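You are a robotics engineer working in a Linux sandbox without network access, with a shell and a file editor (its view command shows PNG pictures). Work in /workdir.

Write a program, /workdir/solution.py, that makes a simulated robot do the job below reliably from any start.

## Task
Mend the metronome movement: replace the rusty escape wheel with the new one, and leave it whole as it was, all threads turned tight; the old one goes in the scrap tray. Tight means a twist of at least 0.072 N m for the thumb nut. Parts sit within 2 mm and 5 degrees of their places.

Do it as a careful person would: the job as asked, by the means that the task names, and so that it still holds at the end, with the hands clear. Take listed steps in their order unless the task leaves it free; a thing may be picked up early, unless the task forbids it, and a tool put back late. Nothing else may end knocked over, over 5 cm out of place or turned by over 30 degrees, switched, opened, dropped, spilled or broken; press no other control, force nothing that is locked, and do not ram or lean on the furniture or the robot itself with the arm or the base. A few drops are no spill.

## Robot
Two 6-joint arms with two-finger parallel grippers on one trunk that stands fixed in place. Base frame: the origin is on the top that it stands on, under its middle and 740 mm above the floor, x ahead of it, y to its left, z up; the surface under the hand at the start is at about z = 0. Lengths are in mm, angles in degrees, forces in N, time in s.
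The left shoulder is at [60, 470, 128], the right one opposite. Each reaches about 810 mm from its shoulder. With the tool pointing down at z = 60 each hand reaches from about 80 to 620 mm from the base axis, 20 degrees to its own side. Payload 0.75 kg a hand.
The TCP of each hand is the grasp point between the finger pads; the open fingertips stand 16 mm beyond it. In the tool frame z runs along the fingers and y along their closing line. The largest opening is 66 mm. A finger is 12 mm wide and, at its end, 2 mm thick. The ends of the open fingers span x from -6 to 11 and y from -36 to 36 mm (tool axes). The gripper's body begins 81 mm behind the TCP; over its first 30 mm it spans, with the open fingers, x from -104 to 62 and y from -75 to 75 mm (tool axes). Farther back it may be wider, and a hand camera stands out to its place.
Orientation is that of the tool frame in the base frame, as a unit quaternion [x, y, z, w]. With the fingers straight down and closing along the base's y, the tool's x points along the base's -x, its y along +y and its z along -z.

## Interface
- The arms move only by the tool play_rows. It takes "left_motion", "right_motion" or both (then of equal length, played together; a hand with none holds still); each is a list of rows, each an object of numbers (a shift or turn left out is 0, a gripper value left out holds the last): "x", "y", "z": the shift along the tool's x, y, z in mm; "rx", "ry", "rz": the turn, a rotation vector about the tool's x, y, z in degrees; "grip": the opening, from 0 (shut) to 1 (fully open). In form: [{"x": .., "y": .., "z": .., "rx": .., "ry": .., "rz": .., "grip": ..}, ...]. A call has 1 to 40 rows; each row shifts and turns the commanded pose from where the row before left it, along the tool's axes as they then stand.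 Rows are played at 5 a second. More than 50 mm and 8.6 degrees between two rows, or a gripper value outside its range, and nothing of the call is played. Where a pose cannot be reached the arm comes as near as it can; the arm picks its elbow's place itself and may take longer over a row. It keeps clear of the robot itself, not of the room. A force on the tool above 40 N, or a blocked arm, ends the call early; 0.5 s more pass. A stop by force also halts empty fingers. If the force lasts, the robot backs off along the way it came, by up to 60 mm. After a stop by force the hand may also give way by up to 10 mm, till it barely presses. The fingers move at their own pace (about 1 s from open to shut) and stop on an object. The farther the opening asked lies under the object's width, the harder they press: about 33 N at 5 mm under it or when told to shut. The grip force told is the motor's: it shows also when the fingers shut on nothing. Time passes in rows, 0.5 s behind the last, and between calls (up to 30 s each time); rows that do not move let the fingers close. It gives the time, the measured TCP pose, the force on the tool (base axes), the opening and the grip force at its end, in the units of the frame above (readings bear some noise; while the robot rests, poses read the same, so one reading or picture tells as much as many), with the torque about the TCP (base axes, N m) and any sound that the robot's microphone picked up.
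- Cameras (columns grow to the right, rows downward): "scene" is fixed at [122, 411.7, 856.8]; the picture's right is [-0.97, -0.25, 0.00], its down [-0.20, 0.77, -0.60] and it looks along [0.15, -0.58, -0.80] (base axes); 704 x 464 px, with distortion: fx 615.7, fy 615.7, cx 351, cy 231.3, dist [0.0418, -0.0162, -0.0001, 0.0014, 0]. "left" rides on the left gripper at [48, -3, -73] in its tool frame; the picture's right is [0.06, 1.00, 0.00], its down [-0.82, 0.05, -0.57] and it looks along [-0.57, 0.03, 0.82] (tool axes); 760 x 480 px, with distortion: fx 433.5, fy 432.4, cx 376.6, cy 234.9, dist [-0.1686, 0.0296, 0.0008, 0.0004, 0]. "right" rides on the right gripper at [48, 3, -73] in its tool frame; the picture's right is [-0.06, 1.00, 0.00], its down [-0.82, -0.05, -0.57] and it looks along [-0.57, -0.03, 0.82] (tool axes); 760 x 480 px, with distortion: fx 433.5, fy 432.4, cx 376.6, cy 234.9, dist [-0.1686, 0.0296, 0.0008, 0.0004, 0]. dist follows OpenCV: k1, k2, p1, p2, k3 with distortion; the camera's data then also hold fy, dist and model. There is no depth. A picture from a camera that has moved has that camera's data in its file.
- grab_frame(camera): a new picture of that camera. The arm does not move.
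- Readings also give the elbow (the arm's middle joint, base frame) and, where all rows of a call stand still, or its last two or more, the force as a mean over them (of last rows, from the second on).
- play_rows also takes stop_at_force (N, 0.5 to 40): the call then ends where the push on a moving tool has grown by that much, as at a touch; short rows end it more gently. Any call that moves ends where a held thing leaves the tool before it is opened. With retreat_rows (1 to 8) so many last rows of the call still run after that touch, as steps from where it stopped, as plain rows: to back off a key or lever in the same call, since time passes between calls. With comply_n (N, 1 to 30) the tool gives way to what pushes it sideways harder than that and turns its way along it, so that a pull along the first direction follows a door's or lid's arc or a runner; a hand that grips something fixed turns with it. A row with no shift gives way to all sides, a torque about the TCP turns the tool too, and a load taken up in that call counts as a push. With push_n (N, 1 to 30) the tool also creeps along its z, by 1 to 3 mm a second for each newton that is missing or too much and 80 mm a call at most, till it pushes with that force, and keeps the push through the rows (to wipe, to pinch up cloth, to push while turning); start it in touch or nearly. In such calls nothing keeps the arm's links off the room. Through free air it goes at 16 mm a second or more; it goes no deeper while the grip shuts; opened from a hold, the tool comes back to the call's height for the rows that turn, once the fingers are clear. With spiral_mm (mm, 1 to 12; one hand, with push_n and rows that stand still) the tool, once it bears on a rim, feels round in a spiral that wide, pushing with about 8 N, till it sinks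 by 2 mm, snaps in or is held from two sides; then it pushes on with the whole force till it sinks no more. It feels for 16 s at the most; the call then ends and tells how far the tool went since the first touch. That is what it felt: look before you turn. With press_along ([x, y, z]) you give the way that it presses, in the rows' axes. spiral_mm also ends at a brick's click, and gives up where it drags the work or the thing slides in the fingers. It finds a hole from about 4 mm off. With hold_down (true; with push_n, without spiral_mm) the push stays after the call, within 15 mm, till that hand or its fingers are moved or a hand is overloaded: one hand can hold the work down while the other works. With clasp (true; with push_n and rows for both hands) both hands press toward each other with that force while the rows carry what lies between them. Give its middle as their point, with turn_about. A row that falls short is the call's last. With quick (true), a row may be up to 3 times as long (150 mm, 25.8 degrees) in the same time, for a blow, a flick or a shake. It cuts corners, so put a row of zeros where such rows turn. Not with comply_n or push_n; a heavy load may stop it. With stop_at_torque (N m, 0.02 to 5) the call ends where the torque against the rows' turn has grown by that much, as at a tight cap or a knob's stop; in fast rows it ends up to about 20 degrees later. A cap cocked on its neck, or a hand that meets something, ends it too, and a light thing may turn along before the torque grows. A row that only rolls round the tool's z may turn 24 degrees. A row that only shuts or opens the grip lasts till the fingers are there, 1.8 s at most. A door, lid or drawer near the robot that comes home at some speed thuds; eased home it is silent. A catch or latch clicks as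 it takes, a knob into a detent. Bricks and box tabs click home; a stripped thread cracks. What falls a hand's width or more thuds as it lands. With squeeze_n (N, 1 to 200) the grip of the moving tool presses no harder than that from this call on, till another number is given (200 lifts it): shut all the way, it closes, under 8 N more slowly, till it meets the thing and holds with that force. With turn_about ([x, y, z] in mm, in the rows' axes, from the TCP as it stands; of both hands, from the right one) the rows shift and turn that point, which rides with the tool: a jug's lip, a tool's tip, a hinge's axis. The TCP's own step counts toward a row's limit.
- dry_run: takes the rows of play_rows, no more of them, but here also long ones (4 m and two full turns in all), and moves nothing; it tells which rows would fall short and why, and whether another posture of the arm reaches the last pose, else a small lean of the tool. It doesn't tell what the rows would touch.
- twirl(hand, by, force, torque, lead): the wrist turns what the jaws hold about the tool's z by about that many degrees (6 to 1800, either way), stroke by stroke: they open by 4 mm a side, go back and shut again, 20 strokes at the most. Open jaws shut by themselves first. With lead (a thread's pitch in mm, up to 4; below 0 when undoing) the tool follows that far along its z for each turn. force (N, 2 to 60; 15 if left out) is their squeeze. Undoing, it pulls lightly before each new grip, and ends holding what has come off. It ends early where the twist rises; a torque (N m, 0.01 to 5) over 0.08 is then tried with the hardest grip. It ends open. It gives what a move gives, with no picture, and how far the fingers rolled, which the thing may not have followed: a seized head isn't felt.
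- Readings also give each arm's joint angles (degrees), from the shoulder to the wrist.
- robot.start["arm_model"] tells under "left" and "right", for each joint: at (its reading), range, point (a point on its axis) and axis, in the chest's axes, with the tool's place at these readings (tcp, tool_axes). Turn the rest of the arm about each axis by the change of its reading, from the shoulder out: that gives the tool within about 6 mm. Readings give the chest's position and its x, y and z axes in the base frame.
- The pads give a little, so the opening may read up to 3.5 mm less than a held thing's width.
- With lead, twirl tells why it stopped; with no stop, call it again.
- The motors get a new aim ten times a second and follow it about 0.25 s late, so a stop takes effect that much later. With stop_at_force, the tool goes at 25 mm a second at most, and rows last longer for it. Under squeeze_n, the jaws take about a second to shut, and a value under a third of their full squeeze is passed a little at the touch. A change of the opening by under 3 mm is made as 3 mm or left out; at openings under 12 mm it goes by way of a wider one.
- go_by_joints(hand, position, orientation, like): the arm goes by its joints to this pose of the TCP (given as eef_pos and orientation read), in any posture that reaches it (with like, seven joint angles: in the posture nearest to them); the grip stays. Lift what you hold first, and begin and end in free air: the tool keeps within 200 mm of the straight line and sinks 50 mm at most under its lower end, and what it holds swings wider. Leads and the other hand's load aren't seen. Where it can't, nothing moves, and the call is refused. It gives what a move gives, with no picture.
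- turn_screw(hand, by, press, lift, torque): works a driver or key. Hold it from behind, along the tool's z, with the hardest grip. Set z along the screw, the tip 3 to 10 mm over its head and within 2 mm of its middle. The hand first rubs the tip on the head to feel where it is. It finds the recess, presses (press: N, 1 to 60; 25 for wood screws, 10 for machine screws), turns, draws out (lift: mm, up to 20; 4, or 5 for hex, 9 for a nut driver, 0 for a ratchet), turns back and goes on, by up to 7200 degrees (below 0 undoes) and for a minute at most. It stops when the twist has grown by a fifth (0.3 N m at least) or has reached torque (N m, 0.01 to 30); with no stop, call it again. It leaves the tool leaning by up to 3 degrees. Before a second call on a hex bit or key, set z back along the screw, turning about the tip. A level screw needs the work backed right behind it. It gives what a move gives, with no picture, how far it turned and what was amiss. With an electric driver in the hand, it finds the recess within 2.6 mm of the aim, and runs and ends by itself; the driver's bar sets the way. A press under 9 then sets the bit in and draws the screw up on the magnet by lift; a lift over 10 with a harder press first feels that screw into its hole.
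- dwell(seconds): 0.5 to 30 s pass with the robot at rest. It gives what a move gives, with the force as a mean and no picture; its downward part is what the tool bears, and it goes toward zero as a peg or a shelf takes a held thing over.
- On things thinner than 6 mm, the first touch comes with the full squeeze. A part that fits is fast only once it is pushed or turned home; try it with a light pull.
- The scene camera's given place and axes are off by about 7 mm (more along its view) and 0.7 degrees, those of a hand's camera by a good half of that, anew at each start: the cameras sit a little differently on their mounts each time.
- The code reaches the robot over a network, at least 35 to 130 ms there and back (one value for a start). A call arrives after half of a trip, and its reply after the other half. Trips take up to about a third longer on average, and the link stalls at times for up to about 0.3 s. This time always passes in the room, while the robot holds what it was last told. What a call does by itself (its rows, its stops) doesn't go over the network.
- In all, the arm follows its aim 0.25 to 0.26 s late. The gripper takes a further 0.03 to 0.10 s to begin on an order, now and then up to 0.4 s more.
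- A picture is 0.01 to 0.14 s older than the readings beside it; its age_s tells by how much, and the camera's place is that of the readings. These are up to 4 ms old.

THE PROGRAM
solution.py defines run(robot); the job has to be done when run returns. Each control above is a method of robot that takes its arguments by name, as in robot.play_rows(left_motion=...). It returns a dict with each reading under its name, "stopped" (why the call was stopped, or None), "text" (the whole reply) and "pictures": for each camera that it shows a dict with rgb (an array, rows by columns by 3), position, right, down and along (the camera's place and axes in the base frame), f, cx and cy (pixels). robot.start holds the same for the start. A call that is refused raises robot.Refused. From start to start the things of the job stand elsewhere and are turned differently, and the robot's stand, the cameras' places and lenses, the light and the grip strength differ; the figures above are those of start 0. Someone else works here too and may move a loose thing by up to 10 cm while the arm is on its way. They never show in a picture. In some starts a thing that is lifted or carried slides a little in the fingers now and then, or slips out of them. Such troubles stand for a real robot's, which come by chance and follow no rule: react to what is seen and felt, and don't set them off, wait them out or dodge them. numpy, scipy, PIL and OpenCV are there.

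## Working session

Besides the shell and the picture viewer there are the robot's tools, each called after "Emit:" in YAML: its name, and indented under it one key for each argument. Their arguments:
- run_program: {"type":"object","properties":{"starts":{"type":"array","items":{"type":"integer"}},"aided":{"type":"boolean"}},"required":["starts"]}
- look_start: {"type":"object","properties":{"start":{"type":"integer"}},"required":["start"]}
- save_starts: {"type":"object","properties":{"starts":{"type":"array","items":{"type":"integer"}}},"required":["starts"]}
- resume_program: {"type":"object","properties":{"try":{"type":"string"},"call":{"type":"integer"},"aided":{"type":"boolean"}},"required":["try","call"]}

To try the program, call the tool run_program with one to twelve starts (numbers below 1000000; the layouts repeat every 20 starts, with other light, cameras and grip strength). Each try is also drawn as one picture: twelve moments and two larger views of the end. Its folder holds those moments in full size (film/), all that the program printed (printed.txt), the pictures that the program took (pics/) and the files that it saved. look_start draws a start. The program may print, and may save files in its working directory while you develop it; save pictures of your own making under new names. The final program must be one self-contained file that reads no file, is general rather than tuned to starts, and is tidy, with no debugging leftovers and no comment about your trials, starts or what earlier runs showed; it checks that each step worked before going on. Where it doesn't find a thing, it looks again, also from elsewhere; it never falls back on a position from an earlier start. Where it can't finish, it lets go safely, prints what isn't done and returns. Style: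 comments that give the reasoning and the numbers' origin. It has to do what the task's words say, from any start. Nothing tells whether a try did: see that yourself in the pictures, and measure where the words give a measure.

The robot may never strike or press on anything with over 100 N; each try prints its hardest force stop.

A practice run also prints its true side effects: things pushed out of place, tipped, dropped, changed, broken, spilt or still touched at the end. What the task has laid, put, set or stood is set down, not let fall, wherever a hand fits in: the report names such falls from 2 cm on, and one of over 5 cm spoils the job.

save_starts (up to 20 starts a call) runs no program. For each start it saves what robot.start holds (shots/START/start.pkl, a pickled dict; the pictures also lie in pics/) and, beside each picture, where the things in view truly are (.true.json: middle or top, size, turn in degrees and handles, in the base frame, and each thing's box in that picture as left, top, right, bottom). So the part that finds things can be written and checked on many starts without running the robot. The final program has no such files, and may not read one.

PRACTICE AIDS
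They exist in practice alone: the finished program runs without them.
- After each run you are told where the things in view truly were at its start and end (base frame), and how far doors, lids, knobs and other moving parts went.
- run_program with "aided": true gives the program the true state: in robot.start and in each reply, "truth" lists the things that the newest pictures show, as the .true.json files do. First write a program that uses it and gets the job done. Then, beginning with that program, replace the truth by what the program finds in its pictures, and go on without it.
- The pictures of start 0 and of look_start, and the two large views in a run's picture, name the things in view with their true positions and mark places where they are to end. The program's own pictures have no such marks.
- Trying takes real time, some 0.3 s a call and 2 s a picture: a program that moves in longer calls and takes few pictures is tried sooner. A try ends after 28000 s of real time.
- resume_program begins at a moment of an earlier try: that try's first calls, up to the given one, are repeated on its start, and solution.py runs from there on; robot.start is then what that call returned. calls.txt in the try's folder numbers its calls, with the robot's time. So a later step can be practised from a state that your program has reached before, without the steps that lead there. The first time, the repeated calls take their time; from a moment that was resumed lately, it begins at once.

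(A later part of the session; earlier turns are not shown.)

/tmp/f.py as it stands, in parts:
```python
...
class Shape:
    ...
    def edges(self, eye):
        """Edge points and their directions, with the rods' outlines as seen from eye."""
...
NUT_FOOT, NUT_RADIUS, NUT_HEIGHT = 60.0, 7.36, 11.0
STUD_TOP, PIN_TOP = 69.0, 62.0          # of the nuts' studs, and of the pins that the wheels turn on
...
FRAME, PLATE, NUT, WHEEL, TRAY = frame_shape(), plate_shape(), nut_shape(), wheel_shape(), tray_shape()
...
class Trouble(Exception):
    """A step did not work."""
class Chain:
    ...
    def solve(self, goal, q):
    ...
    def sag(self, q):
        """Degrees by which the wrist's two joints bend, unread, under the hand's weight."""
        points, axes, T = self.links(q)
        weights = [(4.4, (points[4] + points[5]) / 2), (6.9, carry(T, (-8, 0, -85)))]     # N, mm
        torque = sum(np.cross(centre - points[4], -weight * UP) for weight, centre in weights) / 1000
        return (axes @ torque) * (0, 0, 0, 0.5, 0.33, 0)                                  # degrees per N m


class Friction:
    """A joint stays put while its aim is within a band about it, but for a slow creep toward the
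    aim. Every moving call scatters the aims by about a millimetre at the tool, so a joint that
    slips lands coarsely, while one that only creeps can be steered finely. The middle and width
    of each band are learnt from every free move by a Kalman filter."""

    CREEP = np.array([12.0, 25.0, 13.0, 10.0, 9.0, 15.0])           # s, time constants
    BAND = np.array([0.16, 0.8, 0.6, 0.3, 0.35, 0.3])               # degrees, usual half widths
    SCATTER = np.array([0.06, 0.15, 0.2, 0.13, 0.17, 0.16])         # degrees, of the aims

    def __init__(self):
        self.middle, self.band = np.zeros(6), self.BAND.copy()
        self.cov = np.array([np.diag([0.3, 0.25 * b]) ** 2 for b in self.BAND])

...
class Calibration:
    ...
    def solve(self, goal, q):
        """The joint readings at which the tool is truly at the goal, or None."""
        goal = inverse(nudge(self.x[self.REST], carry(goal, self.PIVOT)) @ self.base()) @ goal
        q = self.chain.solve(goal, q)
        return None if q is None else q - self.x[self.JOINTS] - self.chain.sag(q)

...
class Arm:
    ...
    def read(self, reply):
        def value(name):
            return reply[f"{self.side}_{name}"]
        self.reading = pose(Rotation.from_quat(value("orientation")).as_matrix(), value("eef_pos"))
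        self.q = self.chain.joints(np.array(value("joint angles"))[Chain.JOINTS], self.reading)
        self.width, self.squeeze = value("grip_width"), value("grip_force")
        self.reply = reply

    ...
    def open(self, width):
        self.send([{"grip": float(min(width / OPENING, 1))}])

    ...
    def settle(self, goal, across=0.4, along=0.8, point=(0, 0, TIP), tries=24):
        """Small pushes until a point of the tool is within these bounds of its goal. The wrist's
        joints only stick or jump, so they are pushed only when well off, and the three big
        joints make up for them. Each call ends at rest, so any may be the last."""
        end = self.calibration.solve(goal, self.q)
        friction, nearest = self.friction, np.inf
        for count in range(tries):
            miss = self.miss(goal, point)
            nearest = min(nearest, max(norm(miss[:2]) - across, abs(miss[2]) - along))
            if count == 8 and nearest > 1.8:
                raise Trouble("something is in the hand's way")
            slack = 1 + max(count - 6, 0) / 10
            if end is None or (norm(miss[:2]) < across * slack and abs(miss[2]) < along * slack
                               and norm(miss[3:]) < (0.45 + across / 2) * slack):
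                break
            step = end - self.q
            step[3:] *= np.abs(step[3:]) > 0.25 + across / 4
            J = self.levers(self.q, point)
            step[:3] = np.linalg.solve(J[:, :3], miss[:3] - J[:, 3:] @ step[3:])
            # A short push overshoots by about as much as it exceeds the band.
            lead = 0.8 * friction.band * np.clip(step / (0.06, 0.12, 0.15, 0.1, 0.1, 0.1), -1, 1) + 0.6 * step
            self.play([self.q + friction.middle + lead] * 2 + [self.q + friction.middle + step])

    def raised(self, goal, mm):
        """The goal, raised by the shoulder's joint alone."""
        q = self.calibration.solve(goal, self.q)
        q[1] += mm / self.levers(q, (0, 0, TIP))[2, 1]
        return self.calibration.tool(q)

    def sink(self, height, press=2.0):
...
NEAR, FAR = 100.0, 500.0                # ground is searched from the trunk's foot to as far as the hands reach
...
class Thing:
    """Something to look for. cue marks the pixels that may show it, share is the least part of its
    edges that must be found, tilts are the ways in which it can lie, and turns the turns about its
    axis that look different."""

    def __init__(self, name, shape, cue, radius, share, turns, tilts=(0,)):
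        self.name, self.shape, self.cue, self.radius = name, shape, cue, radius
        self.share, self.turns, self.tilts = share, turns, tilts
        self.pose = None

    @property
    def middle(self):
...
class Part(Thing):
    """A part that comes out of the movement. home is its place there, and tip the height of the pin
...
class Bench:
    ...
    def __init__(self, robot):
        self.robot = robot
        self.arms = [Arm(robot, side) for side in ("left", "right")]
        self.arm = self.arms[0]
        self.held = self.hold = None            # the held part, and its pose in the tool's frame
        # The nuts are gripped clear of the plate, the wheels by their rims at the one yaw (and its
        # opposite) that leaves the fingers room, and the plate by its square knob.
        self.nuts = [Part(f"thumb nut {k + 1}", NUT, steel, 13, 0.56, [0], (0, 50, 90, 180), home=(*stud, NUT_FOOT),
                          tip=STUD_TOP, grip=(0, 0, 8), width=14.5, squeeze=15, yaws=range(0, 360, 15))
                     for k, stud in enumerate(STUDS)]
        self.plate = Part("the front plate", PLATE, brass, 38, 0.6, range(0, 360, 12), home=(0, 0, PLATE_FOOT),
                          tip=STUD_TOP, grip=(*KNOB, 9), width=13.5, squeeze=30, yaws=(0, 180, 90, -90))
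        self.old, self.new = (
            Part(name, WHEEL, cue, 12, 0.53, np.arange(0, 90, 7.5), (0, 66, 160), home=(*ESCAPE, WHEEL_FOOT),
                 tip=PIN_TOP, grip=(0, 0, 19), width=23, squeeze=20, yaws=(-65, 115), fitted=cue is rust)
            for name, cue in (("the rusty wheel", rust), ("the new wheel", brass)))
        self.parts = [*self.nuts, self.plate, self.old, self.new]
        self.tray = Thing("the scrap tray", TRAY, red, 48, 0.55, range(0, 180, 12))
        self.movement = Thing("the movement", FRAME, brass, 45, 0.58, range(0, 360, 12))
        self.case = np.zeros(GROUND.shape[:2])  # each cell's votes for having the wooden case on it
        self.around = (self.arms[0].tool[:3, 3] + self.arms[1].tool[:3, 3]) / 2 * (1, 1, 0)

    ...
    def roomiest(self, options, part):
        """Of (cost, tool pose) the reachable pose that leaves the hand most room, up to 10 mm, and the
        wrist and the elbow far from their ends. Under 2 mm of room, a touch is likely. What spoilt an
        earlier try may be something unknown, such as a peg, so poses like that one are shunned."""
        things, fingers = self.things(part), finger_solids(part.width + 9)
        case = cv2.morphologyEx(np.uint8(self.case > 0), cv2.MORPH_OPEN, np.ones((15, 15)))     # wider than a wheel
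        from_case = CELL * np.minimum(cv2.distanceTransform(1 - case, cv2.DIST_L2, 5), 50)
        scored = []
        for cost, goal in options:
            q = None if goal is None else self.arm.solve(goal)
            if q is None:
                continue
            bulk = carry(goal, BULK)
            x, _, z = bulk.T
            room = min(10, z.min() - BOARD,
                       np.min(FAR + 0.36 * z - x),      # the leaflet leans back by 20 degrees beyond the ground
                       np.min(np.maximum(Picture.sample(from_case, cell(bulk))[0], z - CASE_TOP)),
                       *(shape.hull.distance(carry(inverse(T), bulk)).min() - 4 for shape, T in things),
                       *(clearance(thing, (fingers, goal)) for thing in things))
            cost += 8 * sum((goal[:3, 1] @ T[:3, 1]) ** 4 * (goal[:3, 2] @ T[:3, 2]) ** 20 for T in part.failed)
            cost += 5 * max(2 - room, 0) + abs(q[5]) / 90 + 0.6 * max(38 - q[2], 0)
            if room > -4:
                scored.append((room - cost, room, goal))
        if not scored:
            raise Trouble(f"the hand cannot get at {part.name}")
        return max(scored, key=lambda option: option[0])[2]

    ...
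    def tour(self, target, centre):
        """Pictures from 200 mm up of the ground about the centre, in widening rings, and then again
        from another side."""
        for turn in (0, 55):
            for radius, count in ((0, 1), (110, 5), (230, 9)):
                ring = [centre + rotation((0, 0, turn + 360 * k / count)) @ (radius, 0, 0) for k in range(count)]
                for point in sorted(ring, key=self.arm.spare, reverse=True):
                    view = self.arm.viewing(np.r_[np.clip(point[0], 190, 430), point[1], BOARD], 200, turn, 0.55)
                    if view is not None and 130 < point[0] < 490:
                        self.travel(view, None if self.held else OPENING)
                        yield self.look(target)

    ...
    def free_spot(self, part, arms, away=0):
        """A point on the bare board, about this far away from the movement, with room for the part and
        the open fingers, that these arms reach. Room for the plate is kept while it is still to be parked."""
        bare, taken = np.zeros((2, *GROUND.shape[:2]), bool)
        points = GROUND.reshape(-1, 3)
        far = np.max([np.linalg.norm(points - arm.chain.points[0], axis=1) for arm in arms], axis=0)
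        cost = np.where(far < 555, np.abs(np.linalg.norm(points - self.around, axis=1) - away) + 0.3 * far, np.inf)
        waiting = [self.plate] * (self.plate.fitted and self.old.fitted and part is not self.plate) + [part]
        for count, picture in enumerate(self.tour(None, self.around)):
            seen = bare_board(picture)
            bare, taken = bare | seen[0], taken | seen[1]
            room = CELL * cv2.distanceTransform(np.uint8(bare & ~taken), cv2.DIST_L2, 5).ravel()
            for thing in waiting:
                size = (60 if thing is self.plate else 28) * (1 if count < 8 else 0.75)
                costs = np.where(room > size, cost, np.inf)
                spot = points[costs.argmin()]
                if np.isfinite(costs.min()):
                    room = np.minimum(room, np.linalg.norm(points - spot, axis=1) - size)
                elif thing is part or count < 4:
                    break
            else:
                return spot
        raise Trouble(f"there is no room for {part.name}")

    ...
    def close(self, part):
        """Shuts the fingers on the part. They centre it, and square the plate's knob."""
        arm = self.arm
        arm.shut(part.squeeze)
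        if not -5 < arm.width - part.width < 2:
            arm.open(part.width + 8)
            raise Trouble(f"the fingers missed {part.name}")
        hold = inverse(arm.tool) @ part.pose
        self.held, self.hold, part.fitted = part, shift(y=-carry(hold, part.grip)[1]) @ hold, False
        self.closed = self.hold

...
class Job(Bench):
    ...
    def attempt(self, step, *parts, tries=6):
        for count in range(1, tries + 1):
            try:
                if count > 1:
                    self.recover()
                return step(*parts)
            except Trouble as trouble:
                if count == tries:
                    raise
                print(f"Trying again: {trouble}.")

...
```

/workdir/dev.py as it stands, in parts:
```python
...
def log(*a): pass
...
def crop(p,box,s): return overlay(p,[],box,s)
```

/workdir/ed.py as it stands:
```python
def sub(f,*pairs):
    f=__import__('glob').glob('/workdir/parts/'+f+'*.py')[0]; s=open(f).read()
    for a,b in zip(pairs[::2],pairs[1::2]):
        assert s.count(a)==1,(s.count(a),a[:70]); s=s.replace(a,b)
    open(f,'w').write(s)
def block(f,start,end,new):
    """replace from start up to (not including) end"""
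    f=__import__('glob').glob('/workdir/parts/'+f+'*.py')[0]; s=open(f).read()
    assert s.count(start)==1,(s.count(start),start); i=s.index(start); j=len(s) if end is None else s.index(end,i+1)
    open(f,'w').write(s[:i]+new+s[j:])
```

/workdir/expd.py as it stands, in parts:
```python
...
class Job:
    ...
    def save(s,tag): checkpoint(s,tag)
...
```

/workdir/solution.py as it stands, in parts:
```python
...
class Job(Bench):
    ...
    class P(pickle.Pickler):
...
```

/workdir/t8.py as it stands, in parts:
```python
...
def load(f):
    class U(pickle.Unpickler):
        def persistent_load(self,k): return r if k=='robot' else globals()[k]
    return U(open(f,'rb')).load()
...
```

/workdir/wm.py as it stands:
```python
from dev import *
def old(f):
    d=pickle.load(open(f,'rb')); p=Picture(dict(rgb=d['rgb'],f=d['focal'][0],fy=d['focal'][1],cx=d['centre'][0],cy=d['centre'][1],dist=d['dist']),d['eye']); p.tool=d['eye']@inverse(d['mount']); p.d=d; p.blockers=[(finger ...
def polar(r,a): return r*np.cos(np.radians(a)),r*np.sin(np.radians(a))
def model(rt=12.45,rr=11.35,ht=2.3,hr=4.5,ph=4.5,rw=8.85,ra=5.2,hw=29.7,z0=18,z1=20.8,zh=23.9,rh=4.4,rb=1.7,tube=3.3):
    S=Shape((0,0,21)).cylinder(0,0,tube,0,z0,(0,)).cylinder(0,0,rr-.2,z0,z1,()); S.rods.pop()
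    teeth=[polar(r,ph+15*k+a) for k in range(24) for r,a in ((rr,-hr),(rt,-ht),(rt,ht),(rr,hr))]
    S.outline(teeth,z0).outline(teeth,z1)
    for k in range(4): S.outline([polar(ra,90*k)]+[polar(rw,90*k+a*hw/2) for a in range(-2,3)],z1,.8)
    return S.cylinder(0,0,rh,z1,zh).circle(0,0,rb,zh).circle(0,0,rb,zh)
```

```bash
cd /workdir && cp solution.py good_038.py; ./sm 038 700; sed -n '/^STEP scrap/,/^STEP refit/p' runs/038_start64/log.txt | cut -c1-200 | tail -32
```

```text
== runs/038_start60/
prepare 1@0;set_aside n3 1@121;set_aside n2 1@327;set_aside n1 1@490;set_aside pl 1@662;scrap 1@714;refit new 1@788;hover new [-0.21 0.05 1.54];rest new [-0.27 0.54 0.42];refit pl 1@885;hover pl [ 0.31 -0.15 2.04];rest pl [-0.51 -0.64 0.05];refit n1 1@989;TROUBLE n1 is not where it was;refit n1 2@1018;hover n1 [0.23 0.02 1.6 ];rest n1 [-0.01 -0.38 4.16];refit n2 1@1242;hover n2 [0.07 0.51 2.08];rest n2 [-0.75 0.4 5.01];refit n3 1@1451;hover n3 [-0.15 0.23 1.26];rest n3 [-0.35 -0.04 3.93];inspect 1@1667;leave 1@1692;

== runs/038_start61/
prepare 1@0;set_aside n3 1@76;set_aside n2 1@253;set_aside n1 1@423;set_aside pl 1@595;scrap 1@646;refit new 1@724;hover new [ 0.19 -0.63 2.51];blocked [ 0.39 -1.1 -0.26];hover new [ 0.42 -0.44 1.9 ];rest new [-0.09 0.43 -0.16];refit pl 1@832;hover pl [0.12 0.01 2.18];rest pl [ 0.6 0.48 -0.3 ];refit n1 1@913;hover n1 [ 0.37 -0.41 2.11];rest n1 [ 0.01 -0.87 4.32];refit n2 1@1102;hover n2 [-0.12 -0.18 1.77];rest n2 [-0.26 0.27 3.68];refit n3 1@1304;hover n3 [-0.12 0.05 2.11];rest n3 [-0.19 0.35 3.89];inspect 1@1505;leave 1@1528;

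== runs/038_start62/
prepare 1@0;set_aside n3 1@75;set_aside n2 1@269;set_aside n1 1@429;set_aside pl 1@595;scrap 1@637;refit new 1@709;hover new [ 0.15 -0. 2.15];rest new [0.07 0.83 0.02];refit pl 1@792;hover pl [ 0.64 -0.14 2.13];rest pl [-0.11 0.22 0.08];refit n1 1@889;hover n1 [0.02 0.11 1.06];rest n1 [ 0.26 -0.17 4.09];refit n2 1@1099;hover n2 [ 0.24 -0.56 1.29];rest n2 [ 0.06 -0.1 4.47];refit n3 1@1303;hover n3 [0.1 0.21 3.06];blocked [-0.94 1.79 -3.54];hover n3 [ 0.24 -0.48 2.16];rest n3 [-0.85 1.27 1.76];inspect 1@1535;leave 1@1559;

== runs/038_start63/
prepare 1@0;set_aside n3 1@72;set_aside n2 1@261;set_aside n1 1@409;set_aside pl 1@588;scrap 1@629;refit new 1@753;TROUBLE new is not where it was;refit new 2@786;hover new [0.57 0.41 1.74];rest new [-0.11 -0.61 -0.56];refit pl 1@946;hover pl [-0.6 0.01 0.88];rest pl [-0.62 0.24 0.35];refit n1 1@1078;hover n1 [0.04 0.09 2.68];rest n1 [-0.05 0.18 4.02];refit n2 1@1297;hover n2 [-0.28 0.11 1.79];rest n2 [-0.04 0.87 4.6 ];refit n3 1@1502;hover n3 [0.11 0.08 1.82];rest n3 [-0.47 1.37 3.92];inspect 1@1687;leave 1@1713;

== runs/038_start64/
prepare 1@0;set_aside n3 1@74;set_aside n2 1@236;set_aside n1 1@389;set_aside pl 1@594;scrap 1@636;refit new 1@705;hover new [ 0.16 -0.74 2.23];blocked [ 0.76 -1.53 0.35];hover new [ 0.03 -0.43 2.03];rest new [-0.02 0.57 0.46];refit pl 1@800;hover pl [ 0.43 -0.22 0.89];rest pl [ 0.05 0.27 -0.17];refit n1 1@892;hover n1 [-0.16 -0.15 1.81];blocked [-0.53 0.39 -2.62];hover n1 [ 0.16 -0.77 3.28];rest n1 [0.22 0.25 3.01];refit n2 1@1128;hover n2 [-0.03 0.1 1.18];rest n2 [ 0.14 -0.33 2.13];refit n3 1@1340;hover n3 [ 0.1 -0.33 1.53];rest n3 [ 0.05 -0.28 4.45];inspect 1@1542;leave 1@1568;

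== runs/038_start65/
prepare 1@0;set_aside n3 1@77;set_aside n2 1@283;set_aside n1 1@477;set_aside pl 1@617;scrap 1@664;refit new 1@742;hover new [ 0.38 -0.77 3.16];rest new [-0.22 -0.05 -0.05];refit pl 1@836;hover pl [0.26 0.11 0.93];rest pl [-0.25 0.42 -0.48];refit n1 1@926;hover n1 [ 0.21 -0.58 2.52];rest n1 [-0.27 -0.35 4.01];refit n2 1@1123;hover n2 [0.49 0.1 2.17];rest n2 [-0.22 0.28 2.83];refit n3 1@1343;hover n3 [-0.07 0.14 2.19];rest n3 [-0.22 0.05 4.13];inspect 1@1541;leave 1@1566;

== runs/038_start66/
prepare 1@0;set_aside n3 1@76;set_aside n2 1@234;set_aside n1 1@394;set_aside pl 1@568;scrap 1@621;refit new 1@695;hover new [0.17 0.08 0.92];rest new [ 0.54 -0.66 -1.21];refit pl 1@853;hover pl [ 0.47 -0.41 1.17];rest pl [ 0.67 0.23 -0.18];refit n1 1@939;hover n1 [ 0.22 -0.36 1.96];rest n1 [-0.08 -0.04 3.89];refit n2 1@1141;hover n2 [ 0.1 -0.03 2.78];rest n2 [-0.13 -0.38 1.79];refit n3 1@1353;hover n3 [ 0.28 -0.27 2.4 ];rest n3 [-0.07 0.14 3.88];inspect 1@1551;leave 1@1576;

== runs/038_start67/
prepare 1@0;set_aside n3 1@76;set_aside n2 1@235;set_aside n1 1@395;set_aside pl 1@566;scrap 1@609;refit new 1@678;hover new [ 0.35 -0.01 2.26];rest new [-0.36 0.42 0.12];refit pl 1@760;hover pl [0.21 0.2 2.6 ];rest pl [0.2 0.03 0.01];refit n1 1@852;hover n1 [ 0.07 -0.15 1.44];rest n1 [-0.38 0.19 3.82];refit n2 1@1050;hover n2 [-0.07 -0.2 1.76];rest n2 [ 0.04 -0.25 4.8 ];refit n3 1@1253;hover n3 [-0.17 -0.19 2.5 ];rest n3 [-0.18 0.16 4.44];inspect 1@1441;leave 1@1466;

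== runs/038_start68/
prepare 1@0;set_aside n3 1@78;set_aside n2 1@241;set_aside n1 1@411;set_aside pl 1@624;scrap 1@663;refit new 1@791;hover new [-0.19 -0.27 1.03];rest new [-0.12 0.56 0.01];refit pl 1@883;hover pl [ 0.02 -0.3 2.28];rest pl [-0.01 -0.51 -0.09];refit n1 1@1009;hover n1 [-0.23 -0.25 2.47];rest n1 [-0.12 -0.38 4.48];refit n2 1@1200;hover n2 [ 0.2 -0.39 1.11];rest n2 [-0.42 0.04 4.35];refit n3 1@1413;hover n3 [-0.11 -0.56 2.61];rest n3 [-0.03 0.06 4.31];inspect 1@1638;leave 1@1665;

== runs/038_start69/
prepare 1@0;set_aside n3 1@74;set_aside n2 1@246;set_aside n1 1@411;set_aside pl 1@569;scrap 1@619;refit new 1@681;hover new [-0.24 -0.21 1.65];blocked [-0.36 0.62 -2.84];hover new [-0.18 -0.34 2.83];rest new [ 0.08 0.86 -0.42];refit pl 1@775;hover pl [ 0.11 -0.52 0.72];rest pl [-0.42 0.64 0.13];refit n1 1@867;hover n1 [-0.21 -0.53 2.19];rest n1 [-0.17 0.81 3.15];refit n2 1@1070;hover n2 [ 0.56 -0.01 2.02];rest n2 [-0.24 1.23 3.7 ];refit n3 1@1276;hover n3 [ 0.31 -0.64 1.5 ];rest n3 [-0.09 0.66 2.31];inspect 1@1489;leave 1@1513;

== runs/038_start70/
prepare 1@0;set_aside n3 1@74;set_aside n2 1@249;set_aside n1 1@421;set_aside pl 1@621;scrap 1@662;refit new 1@738;hover new [ 0.71 -0.05 0.32];rest new [0.05 0.01 0.04];refit pl 1@897;hover pl [0.35 0.32 1.67];rest pl [-0.13 -0.08 -0.17];refit n1 1@1034;hover n1 [-0.08 -0.33 2.09];rest n1 [-0.39 -0.31 4.17];refit n2 1@1214;hover n2 [ 0.43 -0.42 1.15];rest n2 [-0.15 0.29 4.44];refit n3 1@1414;hover n3 [-0.21 -0.5 2.17];rest n3 [-0.21 -0.1 4.08];inspect 1@1645;leave 1@1671;

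== runs/038_start71/
prepare 1@0;set_aside n3 1@73;set_aside n2 1@229;set_aside n1 1@376;set_aside pl 1@560;scrap 1@608;refit new 1@735;hover new [0.3 0.71 0.58];rest new [ 0.02 -0.08 0.2 ];refit pl 1@839;hover pl [-0.44 -0.35 0.9 ];rest pl [-0.01 -0.8 0.1 ];refit n1 1@958;hover n1 [-0.16 -0.46 1.12];rest n1 [ 0.18 -0.07 3.11];refit n2 1@1159;hover n2 [ 0.37 -0.5 2.14];rest n2 [-0.05 0.43 2.93];refit n3 1@1358;hover n3 [-0.51 0.04 2.5 ];rest n3 [ 0.09 -0.33 2.58];inspect 1@1567;leave 1@1593;

play left 1 t 665.6 pos [315.31  47.95  64.01] el 76.156 w 22.0 
snap 72 held
hold the rusty wheel 22.0 tight 0.656 234 [-0.03 -0.04  0.03 -0.02 -0.07 -0.32] wide 0.662 [-0.04  0.07  0.31  0.4  -1.41 -0.07]
play left 9 t 668.3 pos [315.38  47.5   71.65] el 74.689 w 22.0 
play left 11 t 671.1 pos [315.3   47.84  82.06] el 73.842 w 22.0 
play left 11 t 674.0 pos [315.46  47.54  93.23] el 72.312 w 22.0 
snap 73 m
hold the rusty wheel 22.0 tight 0.687 234 [-0.01 -0.03  0.03 -0.02 -0.05 -0.44] wide 0.69 [-0.03  0.05  0.21  0.07 -0.85 -0.3 ]
sight 0.786 352 sigma [1.09 1.   0.5  1.02] moved [0.27 0.29 0.16 0.01] play [ 0.01 -0.25  0.11]
roomiest the rusty wheel 85 (np.float64(-4.276865499242321), np.float64(8.815719915707405))
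play left 5 t 678.1 pos [315.36  48.09 107.55] el 70.256 w 22.0 
play left 9 t 680.5 pos [401.55 -38.38 111.49] el 39.776 w 22.0 
snap 74 carry
hold the rusty wheel 22.0 tight 0.708 234 [-0.02 -0.04  0.07 -0.12  0.03 -0.46] wide 0.712 [-0.08  0.12  0.41 -0.   -0.56 -0.33]
tray 0.895 157 [ 0.11 -0.01  0.13  0.07 -0.01 -0.03]
roomiest the rusty wheel 85 (np.float64(-3.976489481405375), np.float64(8.839197451052545))
play left 8 t 685.3 pos [401.42 -38.33  53.15] el 43.164 w 22.0 
settle 0 [-1.56  1.18  1.6   0.19 -0.09 -0.06]
play left 6 t 687.1 pos [401.32 -38.22  49.41] el 43.268 w 22.0 
sink 3.395 0.0 3.734
play left 6 t 689.0 pos [401.6  -38.53  47.98] el 43.014 w 22.0 
sink 4.66 0.0 1.431
play left 1 t 690.8 pos [401.93 -39.12  48.32] el 42.964 w 31.0 
play left 8 t 693.1 pos [399.27 -35.1   65.44] el 42.678 w 31.0 
play left 7 t 695.1 pos [399.71 -35.56 120.12] el 37.976 w 31.0 
play left 19 t 699.6 pos [349.54 -32.03 157.92] el 41.664 w 66.1 
snap 75 examine
play left 23 t 705.0 pos [379.59 -14.61 165.99] el 41.093 w 66.1 
snap 76 examine
examined the scrap tray [389.89 -64.89  33.01] 0.823 697 [389.97 -64.75  12.55] 0.347 90.226 0.93113345
in tray 380.0 6789
STEP refit the new wheel 1 t 705.0
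```

View /workdir/runs/038_start64/film.png

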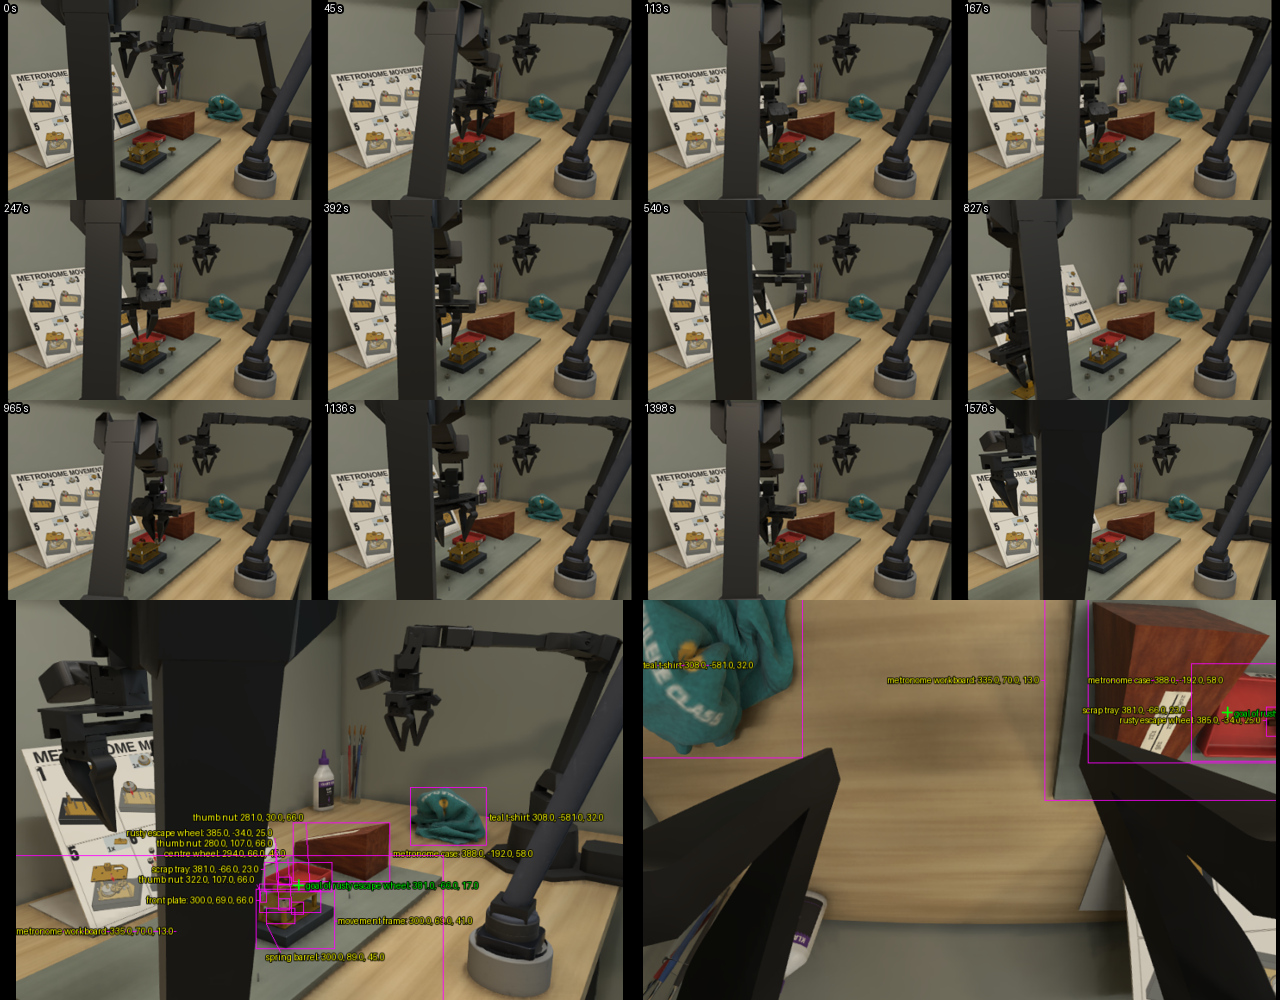

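```bash
cd /workdir && cat > v.py <<'E'
import sys,glob,pickle,re
import numpy as np
for run in sys.argv[1:]:
    last=None;out=[]
    for f in sorted(glob.glob(f'runs/{run}/s[0-9]*.pkl')):
        d=pickle.load(open(f,'rb')); P=d['place']; v=np.array([P[0,3],P[1,3],np.degrees(np.arctan2(P[1,0],P[0,0]))])
        if last is None or d['side']!=side or np.abs(v-last).max()>0.7:
            out.append(f"{f.split('/')[-1][1:-4]} {d['side'][0]} {v.round(1)}"); last=v; side=d['side']
    print(run,'; '.join(out))
E
python v.py 038_start60; grep -nE "^(STEP|snap)" runs/038_start60/log.txt | awk '/STEP/{print prev; print} {prev=$0}' | cut -d: -f2 | tr '\n' ';' ; echo; grep -B6 -A12 "^TROUBLE" runs/038_start60/log.txt | grep -vE "^(snap|CHECK)" | cut -c1-170;  grep -B6 -A22 "^TROUBLE" runs/038_start63/log.txt | grep -E "^(pick|examined|TROUBLE)" | cut -c1-170
```

```text
038_start60 001_tour l [0. 0. 0.]; 002_m l [291.4 -36.7  -0.6]; 003_m l [290.7 -38.4  -1. ]; 004_m l [290.3 -39.6  -0.8]; 006_m l [291.1 -39.2  -1.1]; 007_tour r [0. 0. 0.]; 008_m r [302.2 -35.2   3.8]; 009_m r [310.8 -38.1  -0.9]; 010_m r [311.1 -39.   -0.9]; 046_m r [310.5 -39.8  -0.5]; 151_m r [ 3.095e+02 -3.990e+01  2.000e-01]; 152_m r [308.6 -40.8   1.3]; 159_m r [307.9 -41.2   1.9]
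;STEP prepare 1 t 0.0;snap 18 examine;STEP set_aside thumb nut 3 1 t 121.5;snap 38 carry;STEP set_aside thumb nut 2 1 t 327.9;snap 57 carry;STEP set_aside thumb nut 1 1 t 490.9;snap 76 carry;STEP set_aside the front plate 1 t 662.8;snap 86 carry;STEP scrap 1 t 714.8;snap 95 examine;STEP refit the new wheel 1 t 788.8;snap 103 m;STEP refit the front plate 1 t 885.5;snap 115 m;STEP refit thumb nut 1 1 t 989.7;snap 118 pick;STEP refit thumb nut 1 2 t 1018.6;snap 138 m;STEP refit thumb nut 2 1 t 1242.3;snap 152 m;STEP refit thumb nut 3 1 t 1451.5;snap 166 m;STEP inspect 1 t 1667.6;snap 171 examine;STEP leave 1 t 1692.0;
examined thumb nut 1 [ 310.79 -137.22   24.21] 0.753 165 [ 310.39 -136.72   12.27] 0.133 0.004 0.9818182
roomiest thumb nut 1 100 (np.float64(9.543675628973782), 10)
play right 23 t 1016.6 pos [ 312.11 -132.34  122.86] el 91.672 w 23.1 
play right 7 t 1018.6 pos [ 310.52 -132.99   64.03] el 97.618 w 23.1 
pick thumb nut 1 0.012 82 [-4.09  1.95 -0.01 -0.    0.   -0.  ]
TROUBLE thumb nut 1 is not where it was
STEP refit thumb nut 1 2 t 1018.6
play right 8 t 1020.9 pos [ 310.64 -133.21   87.95] el 95.546 w 23.1 
play right 6 t 1022.7 pos [ 308.9  -135.13  121.04] el 92.37 w 23.1 
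play right 7 t 1024.6 pos [305.67 -54.   152.99] el 68.184 w 23.1 
sight 0.948 475 sigma [4.08 1.   0.5  4.01] moved [0.09 0.3  0.21 0.13] play [-0.55 -0.57 -0.04]
play right 8 t 1027.2 pos [ 314.14 -159.14  134.19] el 94.917 w 65.8 
play right 24 t 1032.7 pos [ 288.9  -143.98  134.9 ] el 95.579 w 65.8 
examined thumb nut 1 [ 310.4  -136.74   23.27] 0.44 112 [ 352.81 -101.59   22.73] 92.843 -21.862 1.0
examined the new wheel [233.13 -80.8   33.16] 0.747 626 [232.46 -80.4   12.33] 0.427 78.258 0.99840254
pick the new wheel 0.0 309 [ 0.  0. -0.  0.  0.  0.]
TROUBLE the new wheel is not where it was
examined the new wheel [232.47 -80.55  33.13] 0.0 0 [0. 0. 0.] 0.0 0.0 0.0
examined the new wheel [ 212. -152.   13.] 0.644 529 [ 194.95 -166.08   15.42] 67.971 38.572 0.8587571
```

```bash
cd /workdir && ls runs/038_start60/ | grep -v "^s[0-9]\|^ck_" ; ls runs/038_start60/film | head -20; python - <<'E'
from PIL import Image
im=Image.open('runs/038_start60/film.png'); print(im.size)
w,h=im.size
im.crop((0,600,w,h)).resize((int(w*1.4),int((h-600)*1.4)),Image.LANCZOS).save('v.png')
E
python - <<'E'
import json,glob
d=json.load(open(glob.glob('/workdir/shots/0/pics/*scene*.true.json')[0]))
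L=d if isinstance(d,list) else d.get('things',d)
for t in L: print({k:v for k,v in t.items() if k not in('box',)} if isinstance(t,dict) else t)
E
```

```text
calls.txt
film
film.png
log.txt
pics
printed.txt
solution.py
00_0s.png
01_44s.png
02_105s.png
03_170s.png
04_272s.png
05_378s.png
06_593s.png
07_819s.png
08_1017s.png
09_1193s.png
10_1479s.png
11_1695s.png
(1280, 1000)
{'name': 'spring barrel', 'centre': [300.0, -10.0, 45.0], 'size': [38.0, 36.0, 24.0], 'yaw': -90.0, 'tilt': 0, 'foot_top_z': [33.0, 57.0]}
{'name': 'new wheel', 'centre': [181.0, -59.0, 12.0], 'size': [23.0, 22.0, 24.0], 'yaw': -10.0, 'tilt': 0, 'foot_top_z': [0.0, 24.0]}
{'name': 'front plate', 'centre': [300.0, -30.0, 66.0], 'size': [91.0, 54.0, 16.0], 'yaw': -90.0, 'tilt': 0, 'foot_top_z': [58.0, 75.0]}
{'name': 'thumb nut', 'centre': [279.0, 8.0, 66.0], 'size': [15.0, 15.0, 11.0], 'yaw': -90.0, 'tilt': 0, 'foot_top_z': [60.0, 71.0]}
{'name': 'thumb nut', 'centre': [321.0, 8.0, 66.0], 'size': [15.0, 15.0, 11.0], 'yaw': -90.0, 'tilt': 0, 'foot_top_z': [60.0, 71.0]}
{'name': 'thumb nut', 'centre': [281.0, -69.0, 66.0], 'size': [15.0, 15.0, 11.0], 'yaw': -90.0, 'tilt': 0, 'foot_top_z': [60.0, 71.0]}
{'name': 'rusty escape wheel', 'centre': [304.0, -49.0, 45.0], 'size': [23.0, 22.0, 24.0], 'yaw': -90.0, 'tilt': 0, 'foot_top_z': [33.0, 57.0]}
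{'name': 'scrap tray', 'top': [380.0, -165.0, 17.0], 'size': [94.0, 74.0], 'yaw': -90.0}
{'name': 'metronome case', 'centre': [387.0, -292.0, 58.0], 'size': [195.0, 90.0, 90.0], 'yaw': 0.0, 'tilt': 0, 'foot_top_z': [13.0, 103.0]}
{'name': 'scrap tray', 'centre': [380.0, -165.0, 23.0], 'size': [100.0, 80.0, 20.0], 'yaw': -90.0, 'tilt': 0, 'foot_top_z': [13.0, 33.0]}
{'name': 'movement frame', 'centre': [300.0, -30.0, 41.0], 'size': [120.0, 84.0, 56.0], 'yaw': -90.0, 'tilt': 0, 'foot_top_z': [13.0, 69.0]}
{'name': 'metronome workboard', 'centre': [335.0, -30.0, 13.0], 'size': [640.0, 300.0, 25.0], 'yaw': -90.0, 'tilt': 0, 'foot_top_z': [0.0, 25.0]}
{'name': 'metronome leaflet', 'centre': [613.0, -16.0, 133.0], 'size': [420.0, 193.0, 265.0], 'yaw': -89.0, 'tilt': 0, 'foot_top_z': [0.0, 265.0]}
```

View /workdir/v.png

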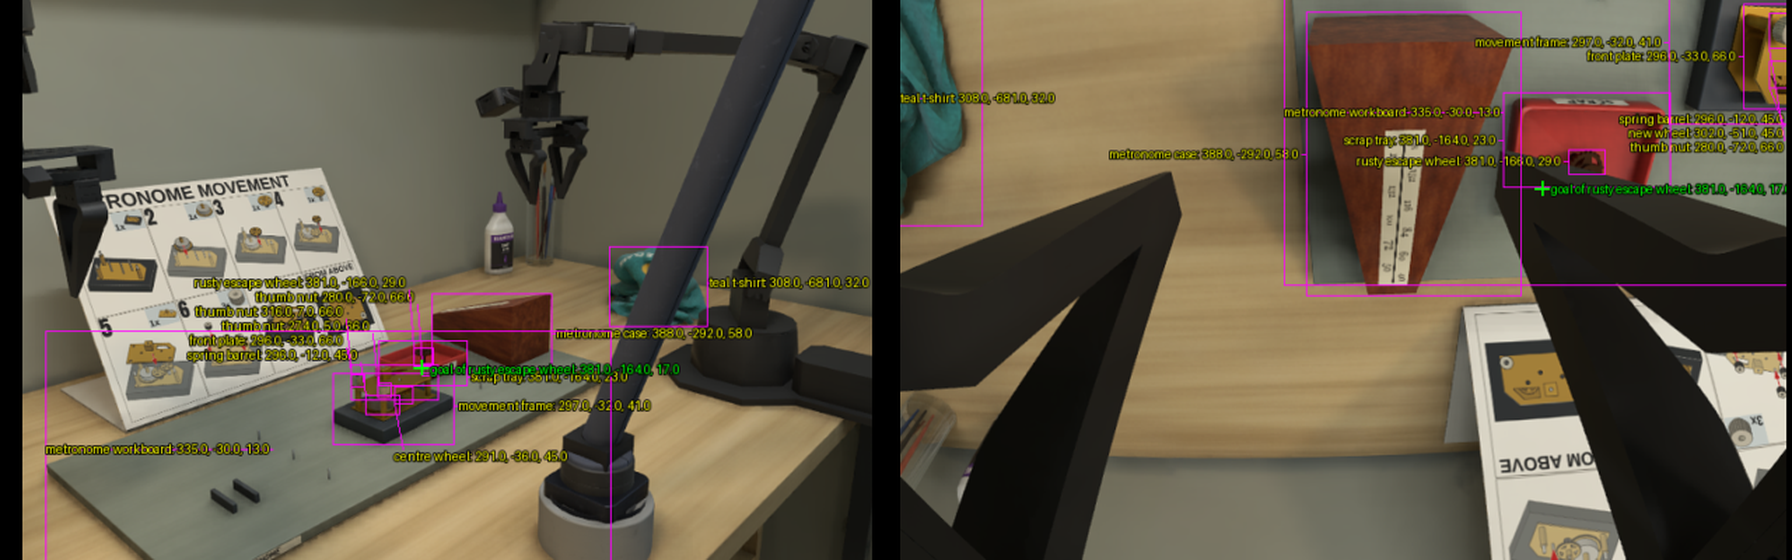

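```bash
cd /workdir && cat > v2.py <<'E'
import sys,glob,re
for d in sorted(glob.glob(f'runs/{sys.argv[1]}*/')):
    L=open(d+'log.txt').read().split('\n'); cur=None; res={}
    for i,l in enumerate(L):
        m=re.match(r'STEP (\w+) (thumb nut \d)?',l)
        if m: cur=m[2] if m[1]=='refit' else None
        if cur and l.startswith('turn'):
            m=re.match(r'turn thumb nut \d (\S+) (\S+) (\w+) w (\S+) (\S+) \[(.*)\]',l)
            res.setdefault(cur,[]).append((round(abs(float(m[2])-float(m[1]))),m[3][0],float(m[5]),float(m[6].split(',')[2])))
    print(d[9:-1],' | '.join(f"{len(v)}: "+' '.join(f"{a}{s}{g:.0f}/{t:.2f}" for a,s,g,t in v[-3:]) for v in res.values()))
E
python v2.py 038; grep -h "torque grew" runs/038_start6[0-3]/log.txt | cut -c1-330 | head -5
```

```text
start60 8: 325F24/0.02 314T25/-0.05 8T29/0.01 | 8: 326F26/0.04 323T26/-0.04 9T26/-0.14 | 8: 325F24/0.06 308T26/-0.05 2T27/0.03
start61 8: 326F25/0.05 288T26/-0.06 25T24/-0.06 | 8: 325F24/0.05 298T26/-0.05 33T22/-0.04 | 8: 326F26/0.07 298T24/-0.06 32T23/-0.11
start62 8: 325F24/0.05 283T26/-0.12 17T24/-0.11 | 8: 326F26/0.00 279T26/-0.19 12T26/-0.18 | 8: 326F26/0.01 294T26/-0.17 30T22/-0.10
start63 8: 326F23/0.05 294T25/-0.04 24T22/-0.11 | 8: 325F23/0.05 291T25/-0.04 21T22/-0.10 | 8: 326F24/0.07 317T32/-0.10 6T26/-0.12
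start64 8: 325F25/0.03 278T25/-0.05 21T26/-0.05 | 8: 325F24/0.04 292T25/-0.06 20T22/-0.04 | 8: 325F26/0.06 321T24/-0.04 6T27/-0.19
start65 8: 326F10/0.03 288T25/-0.09 21T22/-0.09 | 9: 298T25/-0.19 41T22/-0.02 3T26/-0.04 | 8: 326F25/0.06 315T25/-0.11 10T28/-0.11
start66 8: 326F25/0.00 292T25/-0.10 26T24/-0.08 | 8: 325F25/0.09 280T26/-0.07 9T26/-0.17 | 8: 325F9/-0.03 306T25/-0.12 13T27/-0.03
start67 9: 291T29/-0.16 21T29/-0.17 24T29/-0.15 | 8: 326F29/0.00 312T30/-0.20 5T29/-0.20 | 8: 326F8/0.00 310T29/-0.15 4T29/-0.12
start68 8: 325F9/0.03 323T24/-0.03 6T26/-0.12 | 8: 325F25/0.07 298T25/-0.13 29T22/-0.15 | 8: 326F24/0.02 317T25/-0.17 4T26/-0.13
start69 8: 326F24/0.07 296T26/-0.15 29T24/-0.18 | 8: 326F25/-0.03 309T25/-0.01 1T28/0.06 | 8: 326F26/-0.05 305T26/-0.04 39T24/-0.01
start70 8: 326F24/0.03 293T24/-0.10 24T22/-0.10 | 8: 326F24/0.02 307T25/-0.05 38T24/-0.08 | 8: 325F24/0.01 315T25/-0.02 7T27/-0.03
start71 8: 326F24/0.05 286T25/-0.08 18T23/-0.07 | 9: 300T26/-0.13 44T25/0.01 3T26/-0.03 | 8: 325F24/0.03 321T26/-0.01 4T28/-0.08
play right 17 t 1222.4 pos [290.4  -80.76  79.48] el 87.278 w 13.2 ['stopped in row 15 (right hand): the torque grew by the amount asked; the commanded pose is now the measured one']
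play right 40 t 1241.4 pos [288.41 -79.38  79.87] el 87.649 w 13.3 ['stopped in row 3 (right hand): the torque grew by the amount asked; the commanded pose is now the measured one']
play right 17 t 1439.3 pos [284.65  -6.24  79.62] el 65.723 w 13.2 ['stopped in row 17 (right hand): the torque grew by the amount asked; the commanded pose is now the measured one']
play right 40 t 1450.5 pos [283.38  -4.83  80.47] el 66.099 w 13.2 ['stopped in row 3 (right hand): the torque grew by the amount asked; the commanded pose is now the measured one']
play right 17 t 1653.5 pos [327.31  -5.04  80.21] el 57.795 w 13.2 ['stopped in row 14 (right hand): the torque grew by the amount asked; the commanded pose is now the measured one']
```

```bash
cd /workdir && cat runs/03[348]_*/log.txt | grep -oE "\['.*'\]" | sed -E 's/[0-9]+(\.[0-9]+)?/N/g; s/left|right/S/g' | sort | uniq -c | sort -rn | cut -c1-260 | head -20; head -5 runs/038_start60/calls.txt | cut -c1-200; cat runs/038_start60/printed.txt; du -sh runs; df -h . | tail -1
```

```text
    184 ['stopped in row N (S hand): the torque grew by the amount asked; the commanded pose is now the measured one']
      2 ['S hand out of reach, approached as far as the arm can: row N (row N: the arm is stretched; short by N mm and N degrees)']
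1 2.4 s play_rows
2 6.8 s play_rows
3 7.0 s grab_frame
4 15.1 s play_rows
5 15.1 s grab_frame
Trying again: thumb nut 1 is not where it was.
The movement is mended.
14G	runs
/dev/vda        252G   15G   67G  19% /
```

```bash
cd /workdir && python - <<'E'
from ed import *
sub('30','''    of each band are learnt from every free move by a Kalman filter."""
''','''    of each band are learnt from every free move by a Kalman filter. The figures below are this
    kind of arm's, measured on its joints' answers to small steps."""
''',
'''        """Degrees by which the wrist's two joints bend, unread, under the hand's weight."""''',
'''        """Degrees by which the wrist's two joints bend, unread, under the hand's weight. The weights
        and the joints' give are fitted to the camera's true pose in level and leaning postures."""''',
'''        q = self.calibration.solve(goal, self.q)
        q[1] += mm''','''        q = self.calibration.solve(goal, self.q)
        if q is None:
            raise Trouble("a place is out of reach")
        q[1] += mm''',
'''            if count == 8 and nearest > 1.8:
''','''            if count == 8 and nearest > 1.8:    # friction alone leaves about a millimetre by now
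''')
sub('40','''    """Something to look for. cue marks the pixels that may show it, share is the least part of its
    edges that must be found, tilts are the ways in which it can lie, and turns the turns about its
    axis that look different."""''','''    """Something to look for. cue marks the pixels that may show it, radius is half its size in mm, and
    share is the least part of its edges that must be found: a true fit has over 0.6 of them, the best
    false one about 0.5. tilts are the ways in which it can lie, and turns the turns about its axis that
    look different."""''')
sub('50','''        # The nuts are gripped clear of the plate, the wheels by their rims at the one yaw (and its
        # opposite) that leaves the fingers room, and the plate by its square knob.
''','''        # The nuts are gripped clear of the plate, the wheels by their rims at the one yaw (and its
        # opposite) that leaves the fingers room, and the plate by its square knob. The plate is held
        # 14 mm off its middle, so it needs the firmest squeeze.
''',
'''        self.nuts = [Part(f"thumb nut {k + 1}", NUT, steel, 13, 0.56, [0], (0, 50, 90, 180), home=(*stud, NUT_FOOT),
                          tip=STUD_TOP, grip=(0, 0, 8), width=14.5, squeeze=15, yaws=range(0, 360, 15))
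''','''        self.nuts = [Part(f"thumb nut {k + 1}", NUT, steel, 13, 0.56, [0], (0, 50, 90, 180), home=(*stud, NUT_FOOT),
                          tip=STUD_TOP, grip=(0, 0, 8), width=14.5, squeeze=15, yaws=range(0, 360, 15))
''',
'''                       np.min(FAR + 0.36 * z - x),      # the leaflet leans back by 20 degrees beyond the ground
''','''                       np.min(FAR + 0.36 * z - x),      # beyond the ground, a leaflet may lean at 20 degrees
''',
'''        """Pictures from 200 mm up of the ground about the centre, in widening rings, and then again
        from another side."""''','''        """Pictures from 200 mm up of the ground about the centre, in widening rings, and then again
        from another side. Each takes in some 120 mm all round, so none need aim at the ground's edges."""''',
'''        the open fingers, that these arms reach. Room for the plate is kept while it is still to be parked."""''',
'''        the open fingers, that these arms reach with the hand upright (555 mm from the shoulder). The plate
        takes a circle of 60 mm radius, kept free while it is still to be parked, and a small part one of 28."""''',
'''        if not -5 < arm.width - part.width < 2:
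''','''        if not -5 < arm.width - part.width < 2:     # the pads give by up to 3.5 mm
''')
sub('60','''            except Trouble as trouble:
                log("TROUBLE", trouble)''','''            except (Trouble, np.linalg.LinAlgError) as trouble:
                log("TROUBLE", trouble)''',
'''        except Trouble as trouble:
            print(f"Giving up: {trouble}.")''','''        except Exception as trouble:        # whatever ends the job, the hand still lets go and leaves
            print(f"Giving up: {trouble}.")''')
E
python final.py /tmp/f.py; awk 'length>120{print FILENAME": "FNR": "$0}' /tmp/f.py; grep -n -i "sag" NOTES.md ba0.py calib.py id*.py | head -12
```

```text
undefined set()
unused {None, 'run', '_'}
unused attrs set()
lines 1948 long [(1530, 121)]
/tmp/f.py: 1530:         ways = [(abs(pitch - min(leaning / 2, 36)) / 3 + abs(roll) / 2, part.grasp(way + yaw, side * pitch, roll * axis))
```

```bash
cd /workdir && grep -l -iE "sag|compl|weight" *.py | head -20; grep -n -iE "sag|compl|grav" ba0.py calib.py id*.py an*.py t[1-6].py wm.py 2>/dev/null | cut -c1-200 | head -20; head -c 1500 id5.py
```

```text
good_034.py
good_038.py
solution.py
t3.py:15:def grav(K,q):
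t3.py:24:    D.setdefault((run,h),[]).append((K,q,shift(300,e['y0'],0)@inverse(T),grav(K,q),e['tag'],readT(e['arm'],h),np.array(e['arm'][h+'_contact_force']),np.array(e['arm'][h+'_ft_torque'])))
import pickle,numpy as np,sys
from plt import *
from mont import mont
np.set_printoptions(precision=2,suppress=True,linewidth=200,floatmode='fixed')
DD=[pickle.load(open(f'runs/{r}/D.pkl','rb')) for r in sys.argv[1:]]
ims=[]
for D in DD:
    for v in range(9):
        d=[e for e in D if e['v']==v]
        print(v,'xy',np.array([np.hypot(*e['miss'][:2]) for e in d]),'z',np.array([e['miss'][2] for e in d]))
    print(D[-1]['m'],D[-1]['b'])
for j in range(6): ims.append(panel([([e['aims'][0][j]-e['m'][j]-e['q0'][j] for e in D],[e['q'][j]-e['q0'][j] for e in D]) for D in DD],f'dq {j}',600,330))
mont(ims,'pics/a.png',3)
```

```bash
cd /workdir && sed -n 1,60p t3.py | cut -c1-220
```

```text
from dev import *
from kin import Kin,fitq,J6
from scipy.optimize import least_squares
logs={r:pickle.load(open(f'runs/{r}/log.pkl','rb')) for r in ['008_start8','008_start10','008_start17']}
P,fits=pickle.load(open('fits1.pkl','rb'))
def mount0(h):
    s=1 if h=='left' else -1
    r=unit([.0603*s,.998,0]); a=unit([-.5733,.035*s,.8186]); r=unit(r-a*(r@a))
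    return pose(np.array([r,np.cross(a,r),a]).T,[47.6,-2.85*s,-73.])
def frames(K,q):
    R=np.eye(3);t=np.zeros(3);P=[];A=[]
    for i in range(6):
        P.append(R@K.pt[i]+t);A.append(R@K.ax[i]); Q=rotation(K.ax[i]*(q[i]-K.at[i])); t=t+R@(K.pt[i]-Q@K.pt[i]); R=R@Q
    return np.array(P),np.array(A),pose(R@K.R0,R@K.tcp+t)
def grav(K,q):
    P,A,T=frames(K,q)
    masses=[(1,.8,(P[1]+P[2])/2),(2,.75,(P[2]+P[4])/2),(4,.45,(P[4]+P[5])/2),(5,.7,carry(T,[-8,0,-85]))]
    return np.array([sum(np.cross(c-P[j],[0,0,-9.81*m])@A[j] for k,m,c in masses if k>=j)/1000 for j in range(6)])
D={}
for run,i,T,sh in fits:
    e=logs[run][i]; h=e['side']
    if sh<.65: continue
    K=Kin(e['model']); q=fitq(K,e['arm'],h)
    D.setdefault((run,h),[]).append((K,q,shift(300,e['y0'],0)@inverse(T),grav(K,q),e['tag'],readT(e['arm'],h),np.array(e['arm'][h+'_contact_force']),np.array(e['arm'][h+'_ft_torque'])))
def resid(x,d,h,mode):
    r=[]
    for K,q,Tc,g,tag,Tr,F,Tq in d:
        dq=x[:6]+(x[15:21]*g if mode>=1 else 0)
        Tt=frames(K,q+dq)[2]@inverse(frames(K,q)[2])@Tr
        Tm=shift(*x[12:15])@Tt@nudge(x[6:12],(0,0,16))
        To=Tc@inverse(mount0(h)); e=To@inverse(Tm)
        r.append(offset(e,Tm[:3,3]+Tm[:3,2]*16))
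    return np.array(r)
if __name__=='__main__':
  out={}
  for mode in (0,1):
    for (run,h),d in D.items():
        sg=np.r_[[3]*6,4,4,4,.5,.5,.5,1,1,1,[1]*6]
        s=least_squares(lambda x:np.r_[(resid(x,d,h,mode)/[.3,.3,.3,.15,.15,.1]).ravel(),x/sg],np.zeros(21))
        r=resid(s.x,d,h,mode); print(mode,run[4:],h[0],'dq',s.x[:6],'mount',s.x[6:12],'base',s.x[12:15],'c',s.x[15:] if mode else '','\n      rms',r.std(0))
        out[run,h]=s.x
        if mode==1 and run=='008_start8' and h=='right':
            for a,b in zip(r,d): print(b[4],a,b[1].round(),b[3][1:])
  pickle.dump(out,open('mounts.pkl','wb'))
```

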